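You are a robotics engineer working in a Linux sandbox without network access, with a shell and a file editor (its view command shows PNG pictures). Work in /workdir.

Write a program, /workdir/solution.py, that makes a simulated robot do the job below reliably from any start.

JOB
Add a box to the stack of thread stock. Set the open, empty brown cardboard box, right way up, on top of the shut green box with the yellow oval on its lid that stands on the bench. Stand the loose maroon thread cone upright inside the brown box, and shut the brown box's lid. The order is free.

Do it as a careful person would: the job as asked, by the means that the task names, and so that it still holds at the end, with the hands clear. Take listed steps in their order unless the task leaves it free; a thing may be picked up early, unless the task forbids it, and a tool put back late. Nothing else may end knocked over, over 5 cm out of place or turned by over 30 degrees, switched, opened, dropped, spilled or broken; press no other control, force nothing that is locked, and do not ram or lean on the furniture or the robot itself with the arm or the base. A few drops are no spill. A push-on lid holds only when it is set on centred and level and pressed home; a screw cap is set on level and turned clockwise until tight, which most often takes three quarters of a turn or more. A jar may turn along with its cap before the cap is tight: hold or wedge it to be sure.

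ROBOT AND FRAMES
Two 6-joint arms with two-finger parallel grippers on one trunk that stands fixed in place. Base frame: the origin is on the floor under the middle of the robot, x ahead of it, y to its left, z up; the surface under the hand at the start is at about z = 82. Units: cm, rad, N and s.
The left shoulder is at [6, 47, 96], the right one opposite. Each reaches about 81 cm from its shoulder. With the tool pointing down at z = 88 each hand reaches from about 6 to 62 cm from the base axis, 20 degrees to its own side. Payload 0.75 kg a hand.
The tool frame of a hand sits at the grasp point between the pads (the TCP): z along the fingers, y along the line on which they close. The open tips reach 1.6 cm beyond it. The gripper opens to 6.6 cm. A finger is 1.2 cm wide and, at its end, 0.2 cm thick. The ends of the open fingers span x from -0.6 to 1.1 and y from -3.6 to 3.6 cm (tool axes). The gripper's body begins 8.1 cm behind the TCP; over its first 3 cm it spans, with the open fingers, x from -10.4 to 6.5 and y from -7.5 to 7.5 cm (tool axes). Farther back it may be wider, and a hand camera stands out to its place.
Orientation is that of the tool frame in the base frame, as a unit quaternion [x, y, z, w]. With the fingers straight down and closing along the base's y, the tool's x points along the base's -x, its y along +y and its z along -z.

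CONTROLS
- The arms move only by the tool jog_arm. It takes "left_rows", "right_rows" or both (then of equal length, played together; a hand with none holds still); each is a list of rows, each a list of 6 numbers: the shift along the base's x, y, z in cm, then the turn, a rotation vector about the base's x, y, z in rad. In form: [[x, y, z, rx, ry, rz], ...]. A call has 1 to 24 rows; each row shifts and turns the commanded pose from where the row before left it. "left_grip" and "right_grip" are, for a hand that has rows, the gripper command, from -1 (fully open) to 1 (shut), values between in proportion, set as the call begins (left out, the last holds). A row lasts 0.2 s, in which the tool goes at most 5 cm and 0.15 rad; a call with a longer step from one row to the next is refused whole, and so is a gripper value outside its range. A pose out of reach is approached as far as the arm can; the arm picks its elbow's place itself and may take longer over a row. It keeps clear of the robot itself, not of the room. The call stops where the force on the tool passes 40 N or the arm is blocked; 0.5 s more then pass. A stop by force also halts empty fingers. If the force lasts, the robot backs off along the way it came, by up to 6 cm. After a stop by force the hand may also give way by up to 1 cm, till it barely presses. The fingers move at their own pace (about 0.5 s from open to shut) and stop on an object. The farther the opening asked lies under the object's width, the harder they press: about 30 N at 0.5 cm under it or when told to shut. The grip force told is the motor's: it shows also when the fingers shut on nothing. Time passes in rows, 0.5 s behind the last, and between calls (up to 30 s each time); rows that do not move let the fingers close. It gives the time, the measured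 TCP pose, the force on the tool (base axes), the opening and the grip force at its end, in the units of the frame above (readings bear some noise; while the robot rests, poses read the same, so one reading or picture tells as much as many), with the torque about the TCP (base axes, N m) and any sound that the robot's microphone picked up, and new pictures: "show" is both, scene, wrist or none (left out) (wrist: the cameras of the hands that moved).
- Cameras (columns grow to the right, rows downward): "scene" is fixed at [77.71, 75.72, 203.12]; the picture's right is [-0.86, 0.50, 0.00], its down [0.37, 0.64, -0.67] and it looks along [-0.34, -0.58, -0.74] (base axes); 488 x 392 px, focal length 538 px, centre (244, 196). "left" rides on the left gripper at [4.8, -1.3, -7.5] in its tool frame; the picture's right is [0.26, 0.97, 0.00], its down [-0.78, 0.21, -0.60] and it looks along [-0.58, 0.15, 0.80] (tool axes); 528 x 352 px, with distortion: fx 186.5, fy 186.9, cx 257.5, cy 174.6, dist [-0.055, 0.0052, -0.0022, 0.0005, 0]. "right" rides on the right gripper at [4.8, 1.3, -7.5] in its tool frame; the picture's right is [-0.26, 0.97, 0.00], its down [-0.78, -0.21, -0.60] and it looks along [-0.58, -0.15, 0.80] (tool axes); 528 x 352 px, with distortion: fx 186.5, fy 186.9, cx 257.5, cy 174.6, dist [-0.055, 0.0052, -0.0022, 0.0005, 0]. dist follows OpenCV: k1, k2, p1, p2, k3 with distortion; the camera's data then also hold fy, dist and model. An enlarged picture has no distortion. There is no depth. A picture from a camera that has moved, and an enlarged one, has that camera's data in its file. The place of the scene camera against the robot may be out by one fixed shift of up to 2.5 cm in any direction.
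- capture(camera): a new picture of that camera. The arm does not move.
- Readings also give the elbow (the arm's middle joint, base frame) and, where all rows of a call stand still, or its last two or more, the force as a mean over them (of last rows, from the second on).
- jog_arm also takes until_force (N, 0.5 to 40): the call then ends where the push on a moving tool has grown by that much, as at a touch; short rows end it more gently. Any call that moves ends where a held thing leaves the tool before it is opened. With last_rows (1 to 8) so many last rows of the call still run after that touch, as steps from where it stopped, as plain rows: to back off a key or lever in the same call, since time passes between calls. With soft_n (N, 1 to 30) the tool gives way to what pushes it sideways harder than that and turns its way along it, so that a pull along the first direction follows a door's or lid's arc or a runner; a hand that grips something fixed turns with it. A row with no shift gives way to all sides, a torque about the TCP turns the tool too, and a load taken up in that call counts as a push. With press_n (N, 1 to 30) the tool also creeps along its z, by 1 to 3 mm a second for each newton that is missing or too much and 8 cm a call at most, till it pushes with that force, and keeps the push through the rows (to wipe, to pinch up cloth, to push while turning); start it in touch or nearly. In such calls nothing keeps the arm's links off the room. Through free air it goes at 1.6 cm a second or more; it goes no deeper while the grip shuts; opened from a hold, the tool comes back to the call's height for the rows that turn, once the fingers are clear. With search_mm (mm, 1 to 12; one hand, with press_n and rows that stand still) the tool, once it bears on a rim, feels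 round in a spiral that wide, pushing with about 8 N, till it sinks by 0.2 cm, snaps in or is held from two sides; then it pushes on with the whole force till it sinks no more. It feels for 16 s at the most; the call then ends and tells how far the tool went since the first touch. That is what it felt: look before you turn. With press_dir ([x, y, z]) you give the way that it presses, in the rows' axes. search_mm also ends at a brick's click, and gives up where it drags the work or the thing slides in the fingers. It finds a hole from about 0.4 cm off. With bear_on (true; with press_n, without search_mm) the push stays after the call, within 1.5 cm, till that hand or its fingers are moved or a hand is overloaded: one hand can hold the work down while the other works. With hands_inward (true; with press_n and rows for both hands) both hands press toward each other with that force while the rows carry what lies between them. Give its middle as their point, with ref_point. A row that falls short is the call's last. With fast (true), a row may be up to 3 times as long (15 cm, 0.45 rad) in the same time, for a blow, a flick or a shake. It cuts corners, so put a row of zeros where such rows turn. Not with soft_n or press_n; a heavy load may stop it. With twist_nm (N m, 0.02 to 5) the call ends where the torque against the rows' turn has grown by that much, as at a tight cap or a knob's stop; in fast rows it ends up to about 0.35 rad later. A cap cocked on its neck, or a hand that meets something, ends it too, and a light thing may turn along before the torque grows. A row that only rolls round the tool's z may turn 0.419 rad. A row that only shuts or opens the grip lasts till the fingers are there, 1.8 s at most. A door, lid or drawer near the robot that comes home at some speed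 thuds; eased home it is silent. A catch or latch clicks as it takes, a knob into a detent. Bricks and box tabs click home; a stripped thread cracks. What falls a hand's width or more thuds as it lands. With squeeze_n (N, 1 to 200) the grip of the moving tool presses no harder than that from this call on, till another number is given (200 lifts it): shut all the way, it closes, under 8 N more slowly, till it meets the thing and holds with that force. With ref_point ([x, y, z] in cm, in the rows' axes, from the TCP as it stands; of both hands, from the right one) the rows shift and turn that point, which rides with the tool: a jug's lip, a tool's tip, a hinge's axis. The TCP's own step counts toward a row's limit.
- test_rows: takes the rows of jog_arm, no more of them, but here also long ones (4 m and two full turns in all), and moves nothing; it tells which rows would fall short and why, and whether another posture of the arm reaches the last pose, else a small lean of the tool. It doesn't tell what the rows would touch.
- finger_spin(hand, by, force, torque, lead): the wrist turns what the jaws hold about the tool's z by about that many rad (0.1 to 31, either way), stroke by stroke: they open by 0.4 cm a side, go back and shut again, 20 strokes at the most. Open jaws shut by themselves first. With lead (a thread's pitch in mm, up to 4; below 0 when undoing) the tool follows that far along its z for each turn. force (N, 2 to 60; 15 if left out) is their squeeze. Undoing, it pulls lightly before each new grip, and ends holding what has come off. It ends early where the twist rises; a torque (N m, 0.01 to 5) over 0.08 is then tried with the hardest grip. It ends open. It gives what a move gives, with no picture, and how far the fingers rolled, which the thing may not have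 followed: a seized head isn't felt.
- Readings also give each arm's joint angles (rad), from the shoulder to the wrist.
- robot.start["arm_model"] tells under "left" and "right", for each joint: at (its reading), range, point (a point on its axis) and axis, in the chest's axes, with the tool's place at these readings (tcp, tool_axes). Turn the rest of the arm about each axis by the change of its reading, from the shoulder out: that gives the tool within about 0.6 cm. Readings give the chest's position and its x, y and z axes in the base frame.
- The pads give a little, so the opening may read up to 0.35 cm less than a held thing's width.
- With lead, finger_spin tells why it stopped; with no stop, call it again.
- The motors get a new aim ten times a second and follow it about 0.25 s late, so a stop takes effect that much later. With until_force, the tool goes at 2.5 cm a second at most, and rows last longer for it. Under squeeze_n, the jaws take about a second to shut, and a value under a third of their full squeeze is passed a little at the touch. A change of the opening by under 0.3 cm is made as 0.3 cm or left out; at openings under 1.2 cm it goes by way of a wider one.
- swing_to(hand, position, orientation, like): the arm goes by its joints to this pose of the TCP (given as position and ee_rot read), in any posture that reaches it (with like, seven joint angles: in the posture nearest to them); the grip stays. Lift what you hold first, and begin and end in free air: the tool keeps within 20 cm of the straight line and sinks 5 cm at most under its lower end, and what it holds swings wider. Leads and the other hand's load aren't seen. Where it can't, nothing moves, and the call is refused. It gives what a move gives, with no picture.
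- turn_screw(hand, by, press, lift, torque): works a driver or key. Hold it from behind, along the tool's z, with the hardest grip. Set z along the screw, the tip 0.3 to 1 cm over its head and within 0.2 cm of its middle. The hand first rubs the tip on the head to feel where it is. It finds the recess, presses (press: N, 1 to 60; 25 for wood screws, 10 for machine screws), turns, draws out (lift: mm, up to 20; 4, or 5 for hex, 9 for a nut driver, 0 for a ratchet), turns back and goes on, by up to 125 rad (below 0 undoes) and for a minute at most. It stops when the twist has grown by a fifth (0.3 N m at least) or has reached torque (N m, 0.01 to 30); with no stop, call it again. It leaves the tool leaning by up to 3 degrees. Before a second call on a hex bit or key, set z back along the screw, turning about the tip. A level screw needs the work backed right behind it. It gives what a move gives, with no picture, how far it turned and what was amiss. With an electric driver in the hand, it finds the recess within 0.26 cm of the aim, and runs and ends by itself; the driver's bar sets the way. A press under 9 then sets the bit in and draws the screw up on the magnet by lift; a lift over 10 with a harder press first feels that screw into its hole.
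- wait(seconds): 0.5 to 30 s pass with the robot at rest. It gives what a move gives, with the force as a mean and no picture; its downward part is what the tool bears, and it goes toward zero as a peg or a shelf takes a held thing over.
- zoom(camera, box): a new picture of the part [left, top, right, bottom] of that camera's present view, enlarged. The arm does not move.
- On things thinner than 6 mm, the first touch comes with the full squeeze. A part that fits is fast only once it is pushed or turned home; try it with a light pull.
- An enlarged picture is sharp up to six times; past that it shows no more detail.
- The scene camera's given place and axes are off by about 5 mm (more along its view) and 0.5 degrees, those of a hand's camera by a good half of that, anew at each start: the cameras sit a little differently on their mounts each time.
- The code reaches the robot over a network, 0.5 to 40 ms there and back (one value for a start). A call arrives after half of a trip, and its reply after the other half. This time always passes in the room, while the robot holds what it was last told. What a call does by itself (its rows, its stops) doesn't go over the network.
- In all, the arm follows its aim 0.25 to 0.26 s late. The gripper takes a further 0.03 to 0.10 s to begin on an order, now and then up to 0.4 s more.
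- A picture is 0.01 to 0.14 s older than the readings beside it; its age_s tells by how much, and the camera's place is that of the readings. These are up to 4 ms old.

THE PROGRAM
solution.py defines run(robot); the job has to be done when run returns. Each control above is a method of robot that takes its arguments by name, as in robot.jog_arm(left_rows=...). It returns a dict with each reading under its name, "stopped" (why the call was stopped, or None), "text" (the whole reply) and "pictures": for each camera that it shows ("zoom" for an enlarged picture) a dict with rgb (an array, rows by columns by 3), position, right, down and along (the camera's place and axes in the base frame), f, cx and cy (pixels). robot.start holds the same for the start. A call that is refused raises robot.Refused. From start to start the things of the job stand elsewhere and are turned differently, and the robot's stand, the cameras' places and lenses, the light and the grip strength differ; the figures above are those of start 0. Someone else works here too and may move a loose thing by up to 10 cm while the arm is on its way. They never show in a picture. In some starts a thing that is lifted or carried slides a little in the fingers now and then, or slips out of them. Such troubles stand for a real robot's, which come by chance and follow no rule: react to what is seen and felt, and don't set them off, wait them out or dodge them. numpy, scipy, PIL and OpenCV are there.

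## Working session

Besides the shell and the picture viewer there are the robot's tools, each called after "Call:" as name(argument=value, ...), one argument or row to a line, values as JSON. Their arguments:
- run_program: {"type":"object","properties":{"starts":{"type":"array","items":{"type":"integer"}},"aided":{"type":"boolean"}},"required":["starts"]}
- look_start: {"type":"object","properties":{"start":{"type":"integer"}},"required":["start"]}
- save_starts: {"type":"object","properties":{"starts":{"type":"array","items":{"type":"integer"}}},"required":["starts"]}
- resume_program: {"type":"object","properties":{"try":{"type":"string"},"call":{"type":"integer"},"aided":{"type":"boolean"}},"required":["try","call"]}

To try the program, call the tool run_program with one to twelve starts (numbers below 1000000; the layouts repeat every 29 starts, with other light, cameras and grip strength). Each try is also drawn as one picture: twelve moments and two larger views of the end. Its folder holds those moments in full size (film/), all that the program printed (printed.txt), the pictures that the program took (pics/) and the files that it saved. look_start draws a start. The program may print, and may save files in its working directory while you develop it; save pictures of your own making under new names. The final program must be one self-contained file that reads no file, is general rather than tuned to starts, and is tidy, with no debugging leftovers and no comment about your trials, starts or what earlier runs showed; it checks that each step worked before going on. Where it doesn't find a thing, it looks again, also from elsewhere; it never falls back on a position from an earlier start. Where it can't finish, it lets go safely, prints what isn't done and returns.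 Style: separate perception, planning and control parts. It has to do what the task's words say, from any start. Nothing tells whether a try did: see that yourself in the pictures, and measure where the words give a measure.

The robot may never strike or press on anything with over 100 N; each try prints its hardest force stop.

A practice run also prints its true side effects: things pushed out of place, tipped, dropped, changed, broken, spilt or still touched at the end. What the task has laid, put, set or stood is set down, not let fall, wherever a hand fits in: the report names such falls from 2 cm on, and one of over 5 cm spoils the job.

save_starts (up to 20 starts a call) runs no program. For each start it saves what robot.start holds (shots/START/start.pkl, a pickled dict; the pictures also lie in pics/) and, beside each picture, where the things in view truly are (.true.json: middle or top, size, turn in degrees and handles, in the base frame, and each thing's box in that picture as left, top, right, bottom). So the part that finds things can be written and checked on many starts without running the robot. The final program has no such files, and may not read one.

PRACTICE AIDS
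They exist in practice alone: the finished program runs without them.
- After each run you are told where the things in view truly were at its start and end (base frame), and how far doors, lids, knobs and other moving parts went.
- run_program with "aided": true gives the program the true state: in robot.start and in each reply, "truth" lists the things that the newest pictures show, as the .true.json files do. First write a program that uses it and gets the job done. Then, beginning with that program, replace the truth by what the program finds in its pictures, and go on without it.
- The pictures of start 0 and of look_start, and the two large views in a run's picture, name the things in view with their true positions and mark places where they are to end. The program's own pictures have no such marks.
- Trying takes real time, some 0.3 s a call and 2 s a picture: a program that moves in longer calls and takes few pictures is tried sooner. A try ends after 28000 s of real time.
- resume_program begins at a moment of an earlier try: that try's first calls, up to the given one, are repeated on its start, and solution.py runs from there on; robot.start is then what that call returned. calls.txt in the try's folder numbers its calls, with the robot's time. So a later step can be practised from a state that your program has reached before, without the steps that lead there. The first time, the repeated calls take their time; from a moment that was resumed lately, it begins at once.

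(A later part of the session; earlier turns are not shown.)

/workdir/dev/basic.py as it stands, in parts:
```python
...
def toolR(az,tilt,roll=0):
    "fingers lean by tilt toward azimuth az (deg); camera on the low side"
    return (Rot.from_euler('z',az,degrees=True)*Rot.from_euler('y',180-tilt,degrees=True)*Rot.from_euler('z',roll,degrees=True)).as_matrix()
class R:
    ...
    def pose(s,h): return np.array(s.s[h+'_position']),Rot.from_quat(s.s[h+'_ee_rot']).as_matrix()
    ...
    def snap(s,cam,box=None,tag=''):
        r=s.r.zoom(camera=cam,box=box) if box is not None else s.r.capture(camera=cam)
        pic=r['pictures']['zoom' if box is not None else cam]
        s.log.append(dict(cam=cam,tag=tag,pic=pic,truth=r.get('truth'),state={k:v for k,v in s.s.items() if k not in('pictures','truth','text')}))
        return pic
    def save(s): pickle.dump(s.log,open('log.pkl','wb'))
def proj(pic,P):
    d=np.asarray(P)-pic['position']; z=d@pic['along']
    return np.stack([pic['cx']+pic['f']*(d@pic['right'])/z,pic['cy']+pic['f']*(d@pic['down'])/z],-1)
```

View /workdir/pics/z.png

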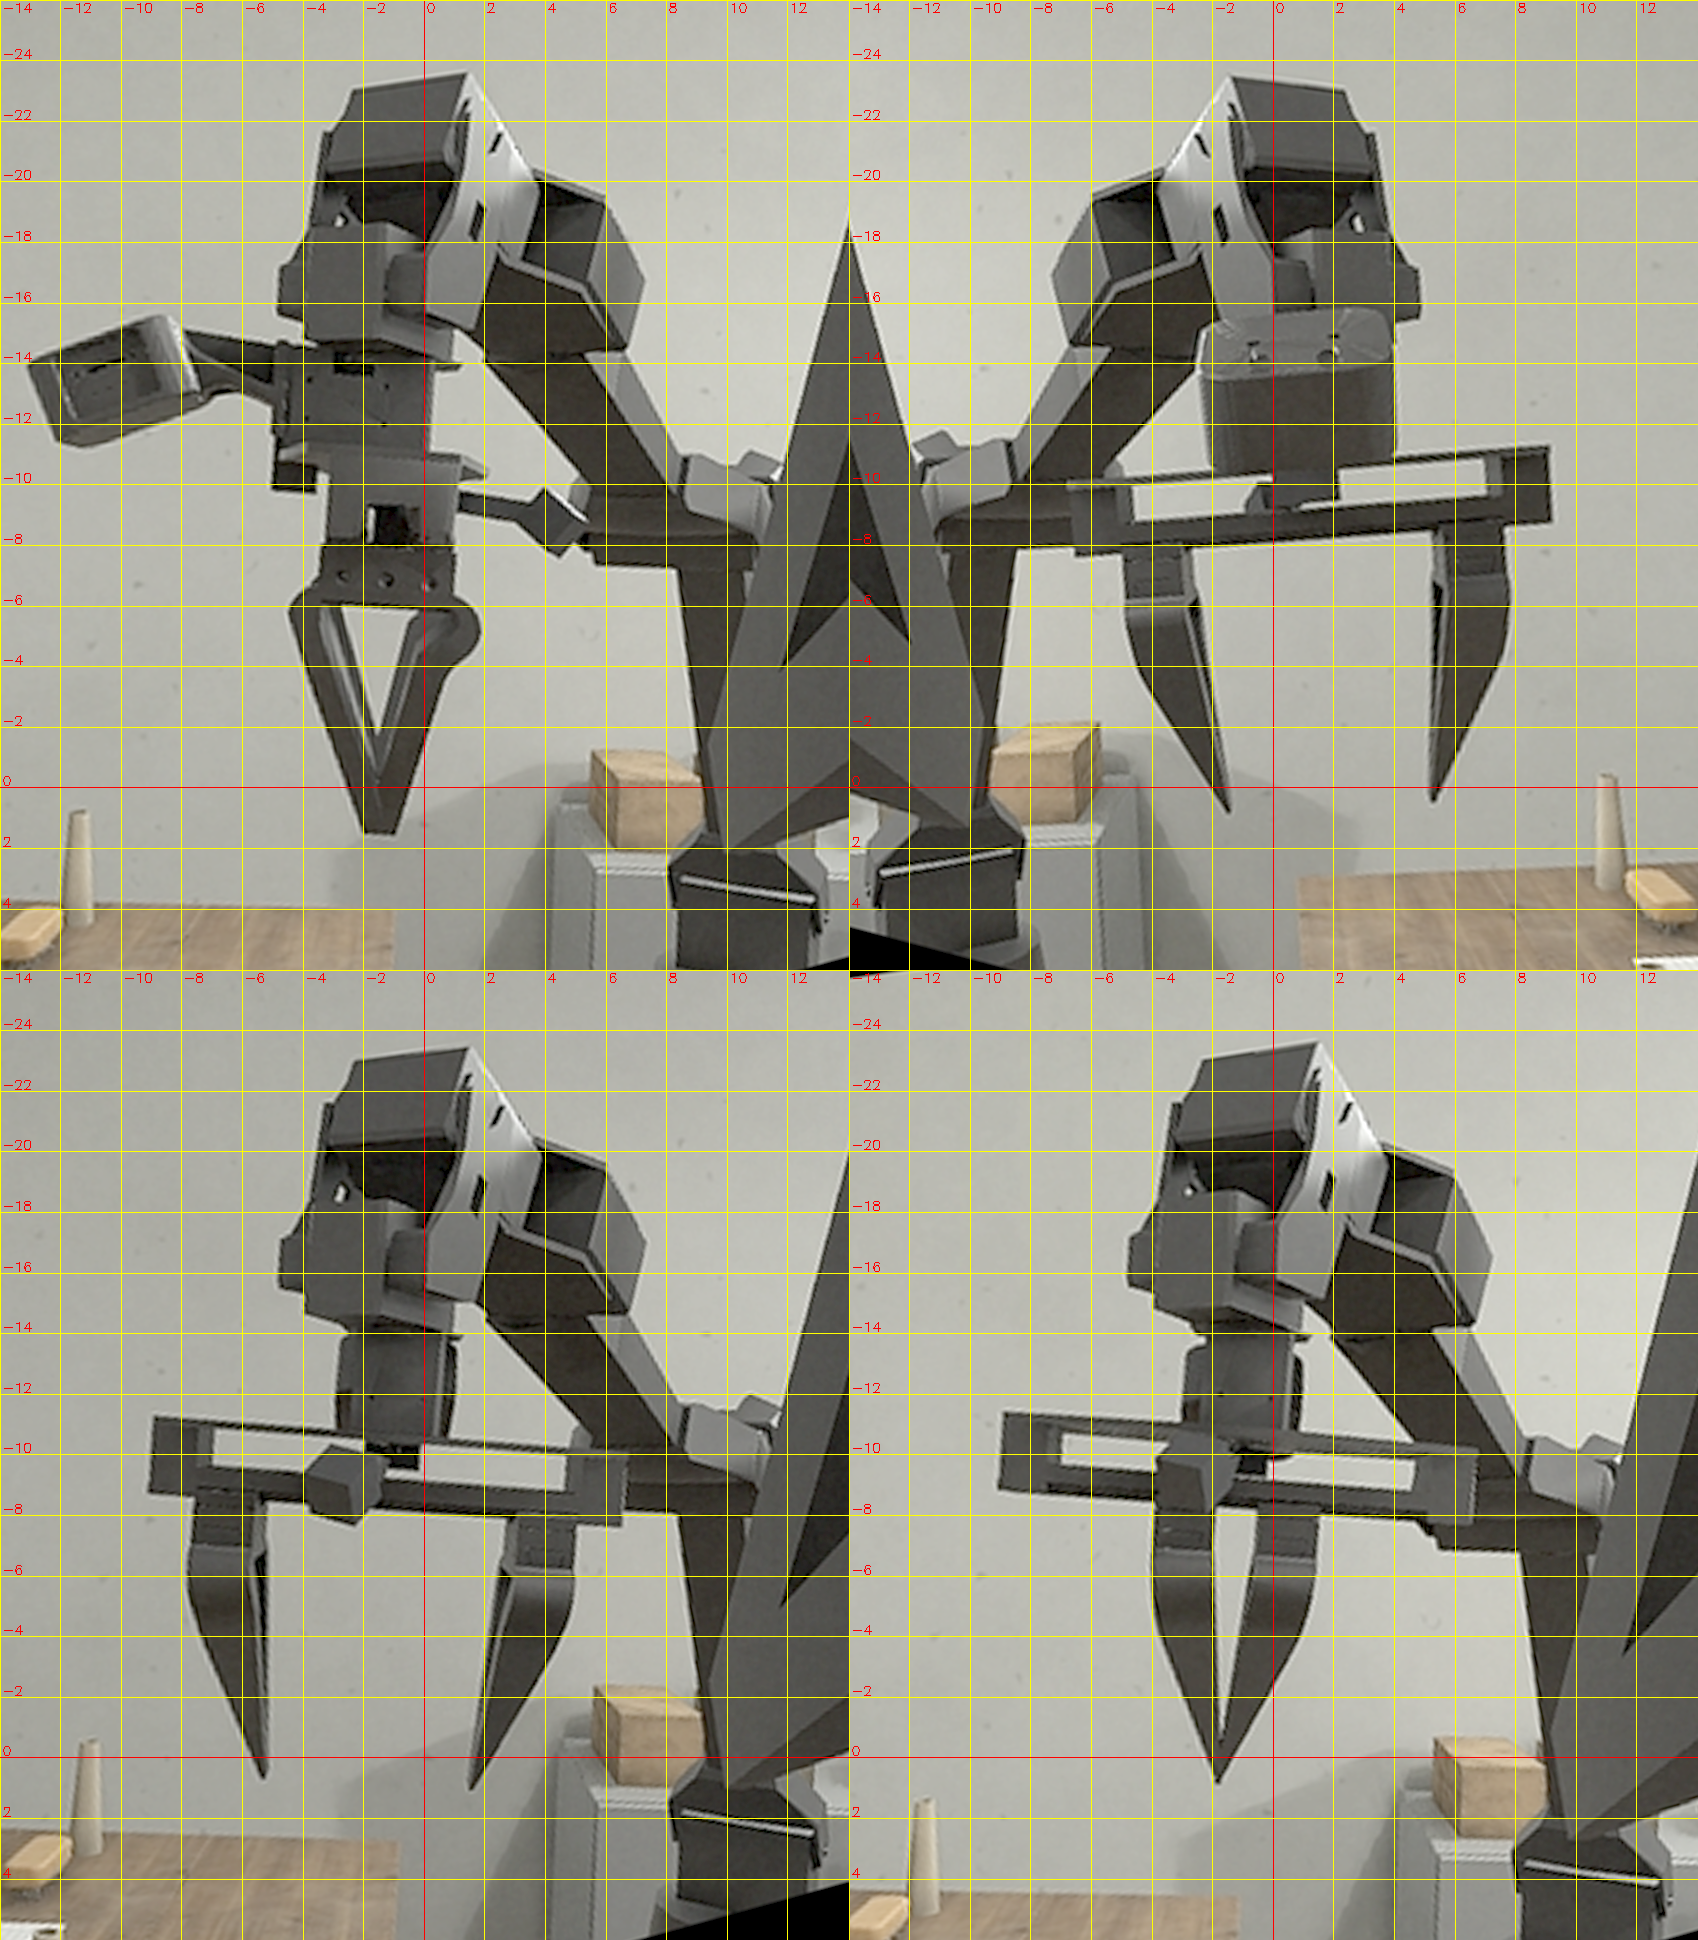

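```bash
cd /workdir; cat > dev/feas.py <<'E'
import sys;sys.path.insert(0,'/workdir/dev')
from basic import *
import json,itertools
def hand_pts(w,side):
    P=[]
    for s in(-1,1):
        for z,x0,x1,y0,y1 in[(1.6,-.3,.8,0,.2),(0,-.7,1.3,.1,.8),(-1.3,-1.1,1.7,.2,1.3),(-2.6,-1.5,2.2,.3,1.9),(-4,-2,3.2,.4,2.4),(-5.3,-2.3,3.4,.5,2.7),(-6.6,-2.3,2.8,.6,2.8),(-8,-1.7,2.5,.7,2.8)]:
            for x in(x0,(x0+x1)/2,x1):
                P.append((x,s*(w/2+y1),z,0))
    for y in np.linspace(-6.3,6.3,7):
        for x in(-.6,1.3): P.append((x,y,-9.35,1.5))
    P+=[(5.4,side*1.3,-8.3,1.4),(3.5,side*1.3,-9,.6),(-.7,0,-12.5,3),(-5,0,-13.5,1.5)]
    for y in(-.8,.8):
        P+=[(-7.5,y,-13.5,2),(-9.5,y,-12.6,2)]
    P+=[(0,0,-16.5,3.5),(0,0,-20,3.8)]
    return np.array(P)
def Rz(a): return Rot.from_euler('z',a,degrees=True).as_matrix()
def brown(c,yaw,lid=110):
    R0=Rz(yaw);o=[]
    for m,h in[((5.8,0,4.85),(.2,10,4.85)),((-5.8,0,4.85),(.2,10,4.85)),((0,9.8,4.85),(6,.2,4.85)),((0,-9.8,4.85),(6,.2,4.85))]:
        o.append((c+R0@m,R0,np.array(h)))
    Rl=Rot.from_euler('y',-lid,degrees=True).as_matrix()
    o.append((c+R0@(np.array([-6,0,9.8])+Rl@[6,0,0]),R0@Rl,np.array([6.1,10.1,.2])))
    o.append((c+R0@(np.array([-6,0,9.8])+Rl@[11.6,0,-.7]),R0@Rl,np.array([.3,9.8,.7])))
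    return o
def clear(P,r,obs):
    d=1e9
    for c,Rm,h in obs:
        q=np.abs((P-c)@Rm)-h
        d=min(d,(np.linalg.norm(np.maximum(q,0),axis=-1)+np.minimum(q.max(-1),0)-r).min())
    return d
SH={'left':np.array([6,47,96.]),'right':np.array([6,-47,96.])}
def reach(h,p,Rm): return np.linalg.norm(p-20*Rm[:,2]-SH[h])
if __name__=='__main__':
  H=hand_pts(4.6,-1)
  for G in[(40,0),(45,0),(50,0),(45,5),(50,5),(50,10),(45,15)]:
   for yaw in(270,250):
    c=np.array([G[0]-1.5,G[1],93.8]);obs=brown(c,yaw)
    best=[]
    for bx,by,az,t in itertools.product((0,1,2),(-5,-3,-1,1,3),range(-60,21,10),range(20,61,5)):
        p=c+Rz(yaw)@[bx,by,0.3+6];Rm=toolR(az,t)
        r0=reach('left',p,Rm)
        r1=reach('left',p+[0,0,10.5],Rm)
        if r1>59 or r0>56: continue
        cl=min(clear(H[:,:3]@Rm.T+p+[0,0,dz],H[:,3],obs) for dz in(0,3,6,10))
        best.append((min(cl,2.5)-0.3*max(0,r1-56),round(cl,1),bx,by,az,t,round(r0,1),round(r1,1)))
    best.sort(reverse=True);print(G,yaw,[tuple(map(float,b[1:])) for b in best[:2]])
E
python3 dev/feas.py
```

```text
(40, 0) 270 [(0.1, 0.0, -5.0, 0.0, 50.0, 51.4, 55.8), (-0.0, 2.0, -3.0, 0.0, 60.0, 52.4, 56.2)]
(40, 0) 250 [(0.1, 0.0, -5.0, -20.0, 50.0, 45.5, 50.4), (0.1, 0.0, -5.0, -10.0, 40.0, 49.6, 54.6)]
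(45, 0) 270 [(-0.1, 0.0, -5.0, 0.0, 55.0, 52.1, 56.1), (-0.1, 2.0, -5.0, -10.0, 55.0, 51.4, 55.5)]
(45, 0) 250 [(0.1, 0.0, -5.0, -20.0, 50.0, 47.2, 51.9), (0.1, 0.0, -5.0, -10.0, 40.0, 51.3, 56.2)]
(50, 0) 270 [(-0.1, 1.0, -5.0, -10.0, 60.0, 51.4, 55.2), (-0.1, 2.0, -5.0, -10.0, 60.0, 52.3, 56.0)]
(50, 0) 250 [(0.1, 0.0, -5.0, -20.0, 50.0, 49.4, 53.9), (-0.0, 2.0, -3.0, -20.0, 60.0, 49.7, 53.7)]
(45, 5) 270 [(0.1, 0.0, -5.0, 0.0, 50.0, 48.4, 53.0), (-0.0, 2.0, -3.0, 0.0, 60.0, 49.3, 53.3)]
(45, 5) 250 [(0.1, 0.0, -5.0, -20.0, 50.0, 43.1, 48.2), (0.1, 0.0, -3.0, 0.0, 45.0, 49.3, 54.1)]
(50, 5) 270 [(0.1, 0.0, -5.0, 0.0, 50.0, 50.4, 54.9), (-0.0, 2.0, -3.0, 0.0, 60.0, 51.3, 55.1)]
(50, 5) 250 [(0.1, 0.0, -5.0, -20.0, 50.0, 45.4, 50.3), (0.1, 0.0, -5.0, -10.0, 40.0, 49.6, 54.6)]
(50, 10) 270 [(0.1, 0.0, -5.0, 0.0, 50.0, 46.4, 51.1), (0.2, 2.0, -5.0, -60.0, 25.0, 51.0, 56.4)]
(50, 10) 250 [(0.1, 0.0, -5.0, -20.0, 50.0, 41.7, 47.0), (0.1, 0.0, -3.0, 0.0, 45.0, 47.7, 52.7)]
(45, 15) 270 [(0.9, 2.0, -1.0, -60.0, 20.0, 49.1, 54.8), (0.9, 2.0, 1.0, -60.0, 20.0, 50.4, 56.0)]
(45, 15) 250 [(0.4, 0.0, -1.0, 20.0, 25.0, 50.1, 55.5), (0.4, 0.0, 1.0, 10.0, 25.0, 50.4, 55.9)]
```

```bash
cd /workdir; cat > dev/feas2.py <<'E'
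from feas import *
H=hand_pts(4.4,-1)
for G in[(40,0),(50,0),(45,5),(50,10)]:
   for yaw in(270,240,210,180,150,120,90):
    c=np.array([G[0]-(2 if yaw in(270,90) else 1),G[1],93.8]);obs=brown(c,yaw)
    best=[]
    for bx,by,az,t in itertools.product((0,2),(-5,-2.5,0,2.5,5),range(-100,21,10),range(10,56,5)):
        p=c+Rz(yaw)@[bx,by,0.3+7];Rm=toolR(az,t)
        r0=reach('left',p,Rm)
        r1=reach('left',p+[0,0,10.5],Rm)
        if r1>61 or r0>56.5: continue
        cl=min(clear(H[:,:3]@Rm.T+p+[0,0,dz],H[:,3],obs) for dz in(0,3,6,10))
        best.append((min(cl,2.5)-0.15*max(0,r1-56),round(cl,1),bx,by,az,t,round(r0,1),round(r1,1)))
    best.sort(reverse=True);print(G,yaw,[tuple(map(float,b[1:])) for b in best[:2]])
E
cd dev; python3 feas2.py
```

```text
(40, 0) 270 [(1.0, 2.0, -2.5, -60.0, 20.0, 55.7, 61.0), (0.1, 0.0, -5.0, 0.0, 55.0, 51.0, 55.3)]
(40, 0) 240 [(0.2, 0.0, -5.0, -20.0, 30.0, 50.6, 56.1), (0.2, 0.0, -5.0, -20.0, 45.0, 46.7, 51.9)]
(40, 0) 210 [(0.4, 0.0, -2.5, -30.0, 30.0, 51.2, 56.6), (0.3, 0.0, -5.0, -50.0, 25.0, 49.8, 55.5)]
(40, 0) 180 [(0.6, 0.0, 0.0, -30.0, 40.0, 50.4, 55.5), (0.5, 0.0, 2.5, -30.0, 45.0, 51.0, 55.8)]
(40, 0) 150 [(0.6, 0.0, 2.5, -60.0, 40.0, 50.0, 55.2), (0.6, 0.0, 0.0, -60.0, 40.0, 49.1, 54.3)]
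(40, 0) 120 [(0.6, 0.0, 5.0, -90.0, 40.0, 50.8, 55.9), (0.6, 0.0, 2.5, -90.0, 40.0, 51.2, 56.2)]
(40, 0) 90 [(1.3, 0.0, 2.5, -90.0, 20.0, 55.3, 60.5), (1.0, 0.0, 2.5, -90.0, 25.0, 53.8, 59.1)]
(50, 0) 270 [(0.1, 0.0, -5.0, 0.0, 55.0, 53.9, 58.0), (-0.1, 2.0, -5.0, -10.0, 55.0, 53.3, 57.4)]
(50, 0) 240 [(0.2, 0.0, -5.0, -20.0, 45.0, 50.9, 55.7), (0.2, 0.0, -5.0, -20.0, 55.0, 48.3, 52.8)]
(50, 0) 210 [(0.2, 0.0, -5.0, -50.0, 45.0, 48.7, 53.7), (0.2, 0.0, -5.0, -50.0, 55.0, 45.6, 50.4)]
(50, 0) 180 [(0.2, 0.0, -5.0, -80.0, 55.0, 50.6, 54.9), (0.3, 0.0, 0.0, -30.0, 50.0, 52.5, 56.9)]
(50, 0) 150 [(0.4, 0.0, 0.0, -50.0, 50.0, 51.6, 56.1), (0.3, 0.0, -2.5, -30.0, 55.0, 50.2, 54.6)]
(50, 0) 120 [(0.4, 0.0, 0.0, -40.0, 50.0, 51.8, 56.3), (0.3, 0.0, 2.5, -60.0, 55.0, 50.0, 54.4)]
(50, 0) 90 [(0.3, 0.0, 0.0, -60.0, 50.0, 51.4, 55.9), (0.4, 0.0, 0.0, -70.0, 50.0, 52.3, 56.8)]
(45, 5) 270 [(1.0, 2.0, -2.5, -60.0, 20.0, 54.7, 60.0), (0.8, 2.0, -2.5, -50.0, 20.0, 54.6, 59.9)]
(45, 5) 240 [(1.0, 2.0, -2.5, -90.0, 20.0, 55.3, 60.6), (0.3, 0.0, -5.0, -20.0, 25.0, 50.4, 56.0)]
(45, 5) 210 [(0.5, 0.0, 0.0, 0.0, 45.0, 52.0, 56.7), (0.4, 0.0, -2.5, -20.0, 30.0, 50.8, 56.2)]
(45, 5) 180 [(0.6, 0.0, 2.5, -30.0, 40.0, 50.9, 55.9), (0.6, 0.0, 0.0, -30.0, 40.0, 49.0, 54.3)]
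(45, 5) 150 [(0.6, 0.0, 0.0, -60.0, 40.0, 48.6, 53.9), (0.6, 0.0, 5.0, -60.0, 40.0, 50.0, 55.1)]
(45, 5) 120 [(0.6, 0.0, 5.0, -90.0, 40.0, 50.5, 55.6), (1.0, 0.0, 2.5, -60.0, 25.0, 53.2, 58.5)]
(45, 5) 90 [(1.3, 0.0, 2.5, -90.0, 20.0, 54.7, 60.1), (1.0, 0.0, 2.5, -90.0, 25.0, 53.4, 58.8)]
(50, 10) 270 [(1.0, 2.0, -2.5, -60.0, 20.0, 54.5, 59.8), (0.8, 2.0, -2.5, -50.0, 20.0, 54.2, 59.6)]
(50, 10) 240 [(0.3, 0.0, -5.0, -20.0, 25.0, 49.8, 55.5), (0.6, 0.0, -5.0, -20.0, 15.0, 53.0, 58.6)]
(50, 10) 210 [(0.6, 0.0, 0.0, 0.0, 40.0, 51.9, 56.9), (0.5, 0.0, 0.0, 0.0, 45.0, 50.7, 55.6)]
(50, 10) 180 [(0.6, 0.0, 2.5, -30.0, 40.0, 50.3, 55.4), (0.6, 0.0, 0.0, -30.0, 40.0, 48.7, 53.9)]
(50, 10) 150 [(0.6, 0.0, 2.5, -60.0, 40.0, 49.5, 54.7), (0.6, 0.0, 0.0, -60.0, 40.0, 49.2, 54.4)]
(50, 10) 120 [(1.3, 0.0, 2.5, -60.0, 20.0, 54.9, 60.2), (1.0, 0.0, 2.5, -60.0, 25.0, 53.3, 58.6)]
(50, 10) 90 [(1.3, 0.0, 2.5, -90.0, 20.0, 55.1, 60.4), (1.0, 0.0, 2.5, -90.0, 25.0, 54.0, 59.3)]
```

```bash
cd /workdir; cat > dev/feas2.py <<'E'
from feas import *
H=hand_pts(4.3,-1)
for G in[(40,0),(50,0),(45,5),(50,10)]:
   for yaw,lid in((270,110),(270,130),(250,110),(180,110),(90,110)):
    c=np.array([G[0]-(2 if yaw in(270,90) else 1),G[1],93.8]);obs=brown(c,yaw,lid)
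    best=[]
    for bx,by,az,t in itertools.product((-1,0,1,2),(-5,-3.5,-2,0,2.5,5),range(-100,1,10),range(5,41,5)):
        p=c+Rz(yaw)@[bx,by,0.3+7.5];Rm=toolR(az,t)
        r0=reach('left',p,Rm)
        if r0>57.5: continue
        cl=min(clear(H[:,:3]@Rm.T+p+[0,0,dz],H[:,3],obs) for dz in(0,3,6))
        best.append((min(cl,2.5)-0.15*max(0,r0-54),round(cl,1),bx,by,az,t,round(r0,1)))
    best.sort(reverse=True);print(G,yaw,lid,[tuple(map(float,b[1:])) for b in best[:2]])
E
cd dev; python3 feas2.py
```

```text
(40, 0) 270 110 [(1.4, 2.0, -2.0, -60.0, 20.0, 56.2), (1.4, 2.0, 0.0, -60.0, 20.0, 57.2)]
(40, 0) 270 130 [(1.7, 2.0, -2.0, -70.0, 20.0, 56.3), (1.4, 2.0, -2.0, -60.0, 25.0, 54.4)]
(40, 0) 250 110 [(1.4, 2.0, -2.0, -80.0, 20.0, 56.3), (1.1, 1.0, -3.5, -80.0, 15.0, 56.3)]
(40, 0) 180 110 [(1.9, -1.0, -2.0, 0.0, 25.0, 56.9), (1.6, -1.0, -3.5, 0.0, 25.0, 55.7)]
(40, 0) 90 110 [(1.9, -1.0, 2.5, -90.0, 25.0, 54.7), (1.9, -1.0, 0.0, -90.0, 25.0, 56.1)]
(50, 0) 270 110 [(-0.0, 2.0, -5.0, -60.0, 30.0, 56.4), (-0.0, 0.0, -5.0, 0.0, 40.0, 56.8)]
(50, 0) 270 130 [(0.2, 2.0, -5.0, -50.0, 35.0, 54.6), (0.2, 2.0, -5.0, -60.0, 35.0, 54.7)]
(50, 0) 250 110 [(0.1, -1.0, -5.0, -10.0, 40.0, 53.7), (0.2, -1.0, -5.0, -10.0, 35.0, 55.0)]
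(50, 0) 180 110 [(0.6, 0.0, 0.0, -30.0, 40.0, 55.7), (0.4, 0.0, -2.0, -30.0, 40.0, 54.2)]
(50, 0) 90 110 [(0.4, 2.0, 2.5, -70.0, 35.0, 54.0), (0.5, 0.0, 2.5, -60.0, 35.0, 54.7)]
(45, 5) 270 110 [(1.4, 2.0, -2.0, -60.0, 20.0, 55.2), (1.4, 2.0, 0.0, -60.0, 20.0, 56.3)]
(45, 5) 270 130 [(2.1, 2.0, -2.0, -80.0, 15.0, 57.4), (1.7, 2.0, -2.0, -70.0, 20.0, 55.4)]
(45, 5) 250 110 [(1.4, 2.0, -2.0, -80.0, 20.0, 55.7), (1.4, 2.0, 0.0, -80.0, 20.0, 57.3)]
(45, 5) 180 110 [(1.9, -1.0, -2.0, 0.0, 25.0, 55.6), (1.6, -1.0, -3.5, 0.0, 25.0, 54.6)]
(45, 5) 90 110 [(1.9, -1.0, 2.5, -90.0, 25.0, 54.3), (1.9, -1.0, 0.0, -90.0, 25.0, 55.9)]
(50, 10) 270 110 [(1.4, 2.0, -2.0, -60.0, 20.0, 55.0), (1.4, 2.0, 0.0, -60.0, 20.0, 56.4)]
(50, 10) 270 130 [(2.1, 2.0, -2.0, -80.0, 15.0, 57.4), (1.7, 2.0, -2.0, -70.0, 20.0, 55.4)]
(50, 10) 250 110 [(1.4, 2.0, -2.0, -80.0, 20.0, 55.9), (0.9, 0.0, -5.0, -10.0, 15.0, 53.9)]
(50, 10) 180 110 [(1.9, -1.0, -2.0, 0.0, 25.0, 55.2), (1.9, -1.0, 0.0, 0.0, 25.0, 56.5)]
(50, 10) 90 110 [(1.9, -1.0, 2.5, -90.0, 25.0, 54.7), (1.9, -1.0, 0.0, -90.0, 25.0, 56.6)]
```

```bash
cd /workdir; cat > dev/feas3.py <<'E'
from feas import *
H=hand_pts(3.5,1)
def truth(s):
    T={}
    for t in json.load(open(f'/workdir/shots/{s}/pics/000_scene.true.json'))['things']: T.setdefault(t['name'],t)
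    return np.array(T['old empty box']['centre'][:2]+[82]),T['old empty box']['yaw']%360,np.array(T['top of the Tajuleem box of red thread']['top']),np.array(T['thread cone']['centre'])
def pitch(h,p,Rm):
    w=p-20*Rm[:,2]-SH[h];d=min(np.linalg.norm(w),60.5);a,b=30.59,30
    bend=np.arccos((d*d-a*a-b*b)/(2*a*b));e=np.arctan2(w[2],np.hypot(w[0],w[1]))+np.arctan2(b*np.sin(bend),a+b*np.cos(bend))-bend
    az=np.arctan2(w[1],w[0]);f=np.array([np.cos(e)*np.cos(az),np.cos(e)*np.sin(az),np.sin(e)])
    return np.arccos(f@Rm[:,2])
C=[]
for t in range(-10,56,5):
    for s in(0,1.5,3):
        C+=[('end-',s,t,np.array([s,-9.8,8]),180),('end+',s,t,np.array([s,9.8,8]),180)]
    for s in(-4,-2,0,2,4):
        C+=[('f+',s,t,np.array([5.8,s,8]),90),('f-',s,t,np.array([5.8,s,8]),-90)]
lid=brown(np.zeros(3),0)[4:]
C=[c for c in C if clear(H[:,:3]@toolR(c[4],c[2]).T+c[3],H[:,3],lid)>1.5]
if __name__=='__main__':
  for s in range(29):
    B,y,G,c=truth(s)
    out=[]
    for gy in(270,250,230,180):
        best=[]
        for n,sl,t,p,az in C:
            r0=reach('right',B+Rz(y)@p+[0,0,4],toolR(az+y,t));r1=reach('right',G+[-2*(gy>240),0,2]+Rz(gy)@p,toolR(az+gy,t))
            if pitch('right',B+Rz(y)@p,toolR(az+y,t))>2.15: continue
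            best.append((round(max(r0,r1,54)+0.02*abs(t)+.2*abs(sl),1),n,sl,t,round(r0),round(r1)))
        best.sort();out.append('%d: %s s%g t%d %d/%d'%((gy,)+best[0][1:]))
    print(s,B[:2],y,G[:2],' | '.join(out))
E
cd dev; python3 feas3.py
```

```text
0 [ 48.6 -29.2] 114.0 [45.  5.] 270: end- s0 t25 59/58 | 250: end+ s3 t55 42/54 | 230: end+ s0 t50 41/54 | 180: end+ s0 t45 40/54
1 [ 55.4 -17.3] 142.0 [50. 10.] 270: end- s0 t55 64/55 | 250: end+ s3 t55 45/60 | 230: end+ s3 t55 45/56 | 180: f- s4 t55 38/56
2 [ 61.5 -27.1] 127.0 [50.  5.] 270: f+ s0 t15 65/65 | 250: end+ s3 t55 47/57 | 230: end+ s3 t55 47/53 | 180: end+ s0 t55 47/54
3 [ 60.  -13.1] 230.0 [45. 15.] 270: end- s3 t55 43/54 | 250: end- s3 t55 43/55 | 230: end+ s3 t55 52/57 | 180: end+ s3 t55 52/59
4 [ 50.  -22.9] 173.0 [45.  5.] 270: end- s0 t40 50/53 | 250: end- s0 t45 49/53 | 230: end+ s0 t50 34/54 | 180: end+ s0 t45 35/54
5 [ 50.8 -16.5] 134.0 [45. 10.] 270: f+ s0 t25 64/64 | 250: end+ s3 t55 46/57 | 230: end+ s3 t55 46/53 | 180: f- s4 t55 35/53
6 [ 61.6 -18.1] 155.0 [45.  5.] 270: end+ s3 t55 45/60 | 250: end+ s3 t55 45/54 | 230: end+ s0 t50 47/54 | 180: end+ s0 t45 48/54
7 [ 60.  -23.8] 233.0 [50.  0.] 270: end- s0 t35 46/54 | 250: end- s0 t40 45/53 | 230: end- s0 t50 42/54 | 180: end+ s0 t50 54/51
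8 [ 51.  -26.9] 125.0 [45.  0.] 270: f+ s0 t20 58/58 | 250: end+ s0 t55 40/53 | 230: end+ s0 t45 41/53 | 180: end+ s0 t30 42/53
9 [ 46.8 -18.6] 151.0 [45.  5.] 270: end- s0 t55 56/49 | 250: end+ s3 t55 36/54 | 230: end+ s0 t50 37/54 | 180: end+ s0 t45 38/54
10 [ 51.8 -26.5] 130.0 [40.  0.] 270: end+ s3 t55 40/54 | 250: end+ s0 t40 41/54 | 230: end+ s0 t35 41/53 | 180: end+ s0 t20 43/53
11 [ 49.  -20.5] 139.0 [45. 10.] 270: end- s0 t55 59/53 | 250: end+ s3 t55 40/57 | 230: end+ s3 t55 40/53 | 180: f- s4 t55 31/53
12 [ 42.9 -17.7] 217.0 [40.  5.] 270: end- s0 t30 42/54 | 250: end- s0 t35 40/54 | 230: end+ s0 t40 38/54 | 180: end+ s0 t35 39/54
13 [ 50.3 -23. ] 138.0 [45. 10.] 270: end- s0 t55 58/53 | 250: end+ s3 t55 39/57 | 230: end+ s3 t55 39/53 | 180: f- s4 t55 31/53
14 [ 48.8 -17.5] 203.0 [45.  5.] 270: end- s0 t40 45/53 | 250: end- s0 t45 44/53 | 230: end+ s0 t50 37/54 | 180: end+ s0 t45 39/54
15 [ 54.9 -22.8] 244.0 [50.  5.] 270: end- s0 t50 38/53 | 250: end- s0 t50 38/54 | 230: end+ s3 t55 50/53 | 180: end+ s0 t55 52/54
16 [ 50.1 -31.2] 104.0 [40.  0.] 270: end+ s3 t55 45/54 | 250: end+ s0 t40 43/54 | 230: end+ s0 t35 43/53 | 180: end+ s0 t20 42/53
17 [ 61.5 -18.4] 188.0 [45.  5.] 270: end- s0 t55 53/49 | 250: end- s0 t55 53/50 | 230: end+ s0 t50 46/54 | 180: end+ s0 t45 48/54
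18 [ 55.4 -20.6] 221.0 [40.  5.] 270: end- s0 t30 47/54 | 250: end- s0 t35 46/54 | 230: end+ s0 t40 49/54 | 180: end+ s0 t35 51/54
19 [ 52.9 -27. ] 169.0 [40.  0.] 270: end- s0 t25 54/51 | 250: end- s0 t25 54/54 | 230: end+ s0 t35 39/53 | 180: end+ s0 t20 43/53
20 [ 55.5 -26.5] 174.0 [40.  0.] 270: end- s0 t30 53/50 | 250: end- s0 t30 53/52 | 230: end+ s0 t35 42/53 | 180: end+ s0 t20 46/53
21 [ 53.7 -29.9] 125.0 [50.  5.] 270: end- s0 t55 60/52 | 250: end+ s3 t55 41/57 | 230: end+ s3 t55 41/53 | 180: end+ s0 t55 40/54
22 [ 51.2 -23.2] 255.0 [40.  0.] 270: end- s0 t20 43/53 | 250: end- s0 t25 41/54 | 230: end+ s0 t40 54/51 | 180: end+ s0 t40 54/49
23 [ 55.9 -29.6] 127.0 [50.  0.] 270: f+ s0 t20 60/60 | 250: end+ s3 t55 42/55 | 230: end+ s0 t55 42/53 | 180: end+ s0 t40 43/54
24 [ 62.7 -22.1] 253.0 [50. 10.] 270: end- s1.5 t55 44/54 | 250: end- s3 t55 44/53 | 230: end- s3 t55 44/57 | 180: end+ s3 t55 61/57
25 [ 51.6 -27.7] 161.0 [40.  5.] 270: end- s0 t30 53/54 | 250: end- s0 t35 52/54 | 230: end+ s0 t40 36/54 | 180: end+ s0 t35 37/54
26 [ 56.8 -23.1] 231.0 [50.  0.] 270: end- s0 t35 44/54 | 250: end- s0 t40 43/53 | 230: end- s0 t50 40/54 | 180: end+ s0 t40 53/54
27 [ 59.4 -22.3] 188.0 [45.  5.] 270: end- s0 t40 53/53 | 250: end- s0 t45 51/53 | 230: end+ s0 t50 43/54 | 180: end+ s0 t45 44/54
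28 [ 49.8 -17.8] 151.0 [45.  5.] 270: end- s0 t55 58/49 | 250: end+ s3 t55 38/54 | 230: end+ s0 t50 40/54 | 180: end+ s0 t45 40/54
```

```bash
cd /workdir; cat > dev/proto.py <<'E'
import sys; sys.path.insert(0,'/workdir/dev')
from basic import *
def Rz(a): return Rot.from_euler('z',a,degrees=True).as_matrix()
class A(R):
    def __init__(s,robot):
        super().__init__(robot)
        s.cmd={h:list(s.pose(h)) for h in('left','right')}
        s.bias={h:np.zeros(6) for h in s.cmd}
        s.T=robot.start.get('truth')
    def send(s,h,poses,**kw):
        rows=[]
        for p,Rm in poses:
            rows.append([float(v) for v in np.r_[p-s.cmd[h][0],Rot.from_matrix(Rm@s.cmd[h][1].T).as_rotvec()]]); s.cmd[h]=[p,Rm]
        for i in range(0,len(rows),24):
            s.s=s.r.jog_arm(**{h+'_rows':rows[i:i+24]},**{(h+'_grip' if k=='grip' else k):v for k,v in kw.items()})
            if s.s['stopped']:
                print('STOP',s.s['stopped']); s.cmd[h]=list(s.pose(h)); s.bias[h][:]=0; return False
        return True
    def go(s,h,p,Rm,step=2.5,astep=0.1,settle=1,tol=0.25,**kw):
        p=np.array(p,float)
        for it in range(1+settle):
            b=s.bias[h]; p1=p+b[:3]; R1=Rot.from_rotvec(b[3:]).as_matrix()@Rm
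            p0,R0=s.cmd[h]; w=Rot.from_matrix(R1@R0.T).as_rotvec()
            n=int(max(1,np.ceil(1.5*np.linalg.norm(p1-p0)/step),np.ceil(1.5*np.linalg.norm(w)/astep)))
            u=np.arange(1,n+1)/n; u=u*u*(3-2*u)
            if not s.send(h,[(p0+k*(p1-p0),Rot.from_rotvec(k*w).as_matrix()@R0) for k in u],**kw): return False
            pm,Rmm=s.pose(h); e=np.r_[p-pm,Rot.from_matrix(Rm@Rmm.T).as_rotvec()]
            if it==settle or (np.linalg.norm(e[:3])<tol and np.linalg.norm(e[3:])<0.015): break
            s.bias[h]+=e
        print(h,p.round(1),'its',it,'err',(-e[:3]).round(2),np.degrees(-e[3:]).round(1),'F',s.s[h+'_force'],'w',s.s[h+'_width'],s.s[h+'_gripper_force'],'reach %.1f'%np.linalg.norm(p-20*Rm[:,2]-[6,47 if h=='left' else -47,96]))
        return True
    def grip(s,h,width,**kw):
        s.s=s.r.jog_arm(**{h+'_rows':[[0]*6],h+'_grip':float(np.clip(1-2*width/6.6,-1,1))},**kw)
        print(h,'grip',width,'->',s.s[h+'_width'],s.s[h+'_gripper_force'],s.s['stopped'])
    def truth(s):
        T=s.r.capture(camera='scene')['truth']; s.T=T; return s.parse(T)
    def parse(s,T):
        b=[t for t in T if t['name']=='old empty box'][0]
        g=[t for t in T if t['name'].startswith('top of the Taj')][0]
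        c=[t for t in T if t['name']=='thread cone' and t['size'][2]<9][0]
        l=[t for t in T if t['name']=='lid'][0]
        print('TRUTH box',b['centre'],b['yaw'],b['tilt'],'lid',l['now'],'green',g['top'],g['yaw'],'cone',c['centre'],c['tilt'])
        return np.array(b['centre'])-[0,0,4.85],b['yaw']%360,np.array(g['top']),np.array(c['centre'])-[0,0,4.35]
    def zs(s,P,r=18,tag=''):
        sc=s.r.start['pictures']['scene']; uv=proj(sc,P); k=r*sc['f']/((np.array(P)-sc['position'])@sc['along'])
        return s.snap('scene',[float(max(0,uv[0]-k)),float(max(0,uv[1]-k)),float(min(488,uv[0]+k)),float(min(392,uv[1]+k))],tag)
E
cat > solution.py <<'E'
import sys; sys.path.insert(0,'/workdir/dev')
from proto import *
def run(robot):
  a=A(robot)
  try:
    B,y,G,C=a.parse(a.T)
    a.go('left',[28,35,112],toolR(0,0),settle=0)
    t=40
    pb=np.array([0.5,-9.8,7.7])
    p=B+Rz(y)@pb; Rm=toolR(y+180,t)
    a.go('right',p+[0,0,14]-4*Rz(y+180)[:,0],Rm); a.snap('right',tag='pre0')
    a.go('right',p-6*Rm[:,2],Rm,grip=-0.2); a.snap('right',tag='pre')
    a.go('right',p,Rm,step=1.2,settle=2)
    a.grip('right',0); a.snap('right',tag='grip'); a.zs(p,14,'grip'); a.truth()
    a.go('right',p+[0,0,4],Rm,step=1); a.snap('right',tag='lift'); a.zs(p,14,'lift'); a.truth()
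    a.go('right',p+[0,0,15],Rm,step=1.5)
    goal=G+[-1.5,0,0]; p2=goal+Rz(270)@pb; R2=toolR(90,t)
    a.go('right',p2+[0,0,3.5],R2,step=2,astep=.07); a.snap('right',tag='above'); a.zs(goal+[0,0,6],20,'above'); a.truth()
    for dz in(2,1,.5,0,-.4):
        a.go('right',p2+[0,0,dz],R2,step=.6,settle=1 if dz>0.9 else 0)
    a.truth()
    a.grip('right',3); a.snap('right',tag='rel'); a.truth()
    a.go('right',p2-7*R2[:,2],R2,step=1.5,settle=0)
    a.go('right',[30,-30,112],toolR(30,20),settle=0,grip=-1)
    B,y,G,C=a.truth()
    # cone
    t=22; az=-60
    Rm=toolR(-70,t); p=C+[0,0,7.0]
    a.go('left',p-12*Rm[:,2],Rm); a.snap('left',tag='cpre0')
    a.go('left',p-5*Rm[:,2],Rm); a.snap('left',tag='cpre')
    a.go('left',p,Rm,step=1,settle=3); a.snap('left',tag='cat')
    a.grip('left',0,squeeze_n=15); a.snap('left',tag='cgrip'); a.zs(p,10,'cgrip'); a.truth()
    a.go('left',p+[-3,6,24],Rm,step=1.5); a.snap('left',tag='clift');a.truth()
  finally: a.save()
E
```

```text
(no output)
```

Call:
run_program(
  starts=[14],
  aided=true,
)

```text
start 14: the program ran to its end; ended at 63 s after 56 calls; force stops 0; side effects: rack box cone is still touched; picture: runs/006_start14/film.png
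truly, at the start (base frame, cm): old empty box middle [48.8, -17.5, 86.8], turned -157.0 degrees; top of the Tajuleem box of red thread top [45.0, 5.0, 93.8], turned -90.0 degrees; thread cone middle [43.1, 36.3, 86.4], turned -16.0 degrees; heap box top [48.8, -17.5, 82.3], turned -157.0 degrees; lid middle [56.3, -14.4, 98.0], turned to 110.0 degrees (shut 0.0, open 130.0); lid middle [45.0, 4.4, 93.6], turned to -0.0 degrees (shut 0.0, open 130.0); Tajuleem box of red thread middle [45.0, 5.0, 87.7], turned -90.0 degrees
truly, at the end (base frame, cm): old empty box middle [42.6, 0.7, 98.6], turned -80.0 degrees; top of the Tajuleem box of red thread top [45.0, 5.0, 93.8], turned -90.0 degrees; thread cone middle [40.1, 42.6, 110.2], turned -15.0 degrees; lid middle [41.2, 8.9, 109.7], turned to 112.3 degrees (shut 0.0, open 130.0); rubber stamp middle [56.0, 38.0, 85.9], turned -90.0 degrees; index card middle [55.5, 53.5, 82.1], turned -90.0 degrees; thread cone middle [64.0, 27.0, 87.4], turned 20.0 degrees; fresh shade label middle [64.5, 53.5, 82.2], turned -90.0 degrees; label backing card middle [64.5, 53.5, 82.1], turned 180.0 degrees; lid middle [45.0, 4.4, 93.6], turned to -0.0 degrees (shut 0.0, open 130.0); ink pad middle [71.0, 41.0, 82.8], turned -90.0 degrees; nail brush middle [57.0, 69.0, 83.7], turned -90.0 degrees; thread cone middle [72.0, 28.0, 87.4], turned 70.0 degrees; supplies drawer middle [44.7, 55.0, 70.2], slid to 0.0 (shut 0.0, open 32.0)
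truly, parts that move: lid turns from 0 (shut) to 130 (open) degrees: 110 at the start, 110 to 110 on the way, 110 at the end; lid turns from 0 (shut) to 130 (open) degrees: -0 at the start, -0 to -0 on the way, -0 at the end; sample drawer slides from 0 (shut) to 320 (open) mm: 0 at the start, 0 to 0 on the way, 0 at the end; stationery drawer slides from 0 (shut) to 320 (open) mm: 0 at the start, 0 to 0 on the way, 0 at the end; lid turns from 0 (shut) to 130 (open) degrees: 110 at the start, 110 to 110 on the way, 110 at the end; lid turns from 0 (shut) to 130 (open) degrees: 110.6 at the start, 110.6 to 110.6 on the way, 110.6 at the end; lid turns from 0 (shut) to 130 (open) degrees: 110.9 at the start, 110.9 to 110.9 on the way, 110.9 at the end; lid turns from 0 (shut) to 130 (open) degrees: 110.9 at the start, 110.9 to 110.9 on the way, 110.9 at the end
.01 0.1 reach 43.6
right grip 0 -> 0.19 33.3 None
TRUTH box [47.8, -18.7, 86.9] -161.0 0 lid 110.9 green [45.0, 5.0, 93.8] -90.0 cone [43.1, 36.3, 86.4] 0
right [44.5 -8.7 93.6] its 1 err [ 0.12 -0.01  0.02] [-0.2  0.1 -0.2] F [1.3, -0.6, -11.5] w 0.19 32.4 reach 44.6
TRUTH box [47.8, -18.6, 91.2] -161.0 1 lid 110.9 green [45.0, 5.0, 93.8] -90.0 cone [43.1, 36.3, 86.4] 0
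right [ 44.5  -8.7 104.6] its 1 err [0.29 0.14 0.67] [ 0.4 -0.4 -0.4] F [14.9, 16.9, 3.8] w 0.19 32.5 reach 48.9
right [ 33.7   4.5 105. ] its 1 err [ 0.08 -0.16  0.61] [ 0.5 -0.4 -0.1] F [2.8, 2.0, 6.1] w 0.19 32.6 reach 53.4
TRUTH box [43.7, 3.0, 102.5] -93.0 3 lid 111.0 green [45.0, 5.0, 93.8] -90.0 cone [43.1, 36.3, 86.4] 0
right [ 33.7   4.5 103.5] its 1 err [ 0.04 -0.01 -0.  ] [0.2 0.2 0.1] F [1.3, -0.5, 3.9] w 0.19 32.4 reach 52.7
right [ 33.7   4.5 102.5] its 0 err [-0.03 -0.05  0.03] [0.2 0.3 0.1] F [2.2, 0.8, 7.0] w 0.19 32.5 reach 52.3
right [ 33.7   4.5 102. ] its 0 err [-0.08  0.05  0.22] [0.3 0.  0.2] F [3.3, 2.5, 7.7] w 0.19 33.0 reach 52.1
right [ 33.7   4.5 101.5] its 0 err [-0.18  0.04  0.2 ] [ 0.5 -0.2  0.7] F [2.0, 3.6, 7.6] w 0.21 32.6 reach 51.9
right [ 33.7   4.5 101.1] its 0 err [-0.09  0.12  0.37] [ 0.6 -0.3  0.6] F [2.4, 2.0, 8.6] w 0.21 33.0 reach 51.7
TRUTH box [43.5, 3.3, 98.8] -92.0 1 lid 111.1 green [45.0, 5.0, 93.8] -90.0 cone [43.1, 36.3, 86.4] 0
right grip 3 -> 3.0 0.0 None
TRUTH box [43.4, 3.3, 98.6] -92.0 0 lid 111.1 green [45.0, 5.0, 93.8] -90.0 cone [43.1, 36.3, 86.4] 0
right [ 33.7   0.  106.9] its 0 err [ 0.19  0.72 -2.11] [-1.3  1.   0.2] F [13.5, 18.1, 2.8] w 3.0 0.1 reach 51.2
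right [ 30. -30. 112.] its 0 err [ 0.07  0.57 -0.29] [0.2 0.1 0.3] F [8.6, 7.9, 3.8] w 6.59 0.1 reach 41.5
TRUTH box [42.6, 0.7, 98.6] -80.0 0 lid 112.3 green [45.0, 5.0, 93.8] -90.0 cone [43.1, 36.3, 86.4] 0
left [ 41.6  40.5 100.2] its 1 err [0.38 0.16 0.37] [-0.1 -0.8  0.1] F [1.5, 1.6, 6.6] w 6.59 0.1 reach 40.1
left [42.5 38.1 93.7] its 1 err [ 0.17 -0.04  0.08] [-0.3 -0.5 -0.2] F [0.8, -0.3, 4.6] w 6.59 0.0 reach 37.6
left [43.1 36.3 89.1] its 0 err [ 0.02 -0.09  0.19] [-0.3 -0.  -0.2] F [3.4, 1.5, 7.4] w 6.59 0.2 reach 36.6
left grip 0 -> 3.59 13.0 None
TRUTH box [42.6, 0.7, 98.6] -80.0 0 lid 112.3 green [45.0, 5.0, 93.8] -90.0 cone [42.9, 36.2, 86.4] 2
left [ 40.1  42.3 113. ] its 1 err [ 0.13  0.1  -0.04] [-0.1  0.2  0.1] F [2.0, -0.7, -8.5] w 3.59 12.8 reach 47.6
TRUTH box [42.6, 0.7, 98.6] -80.0 0 lid 112.3 green [45.0, 5.0, 93.8] -90.0 cone [40.1, 42.6, 110.2] 2
```

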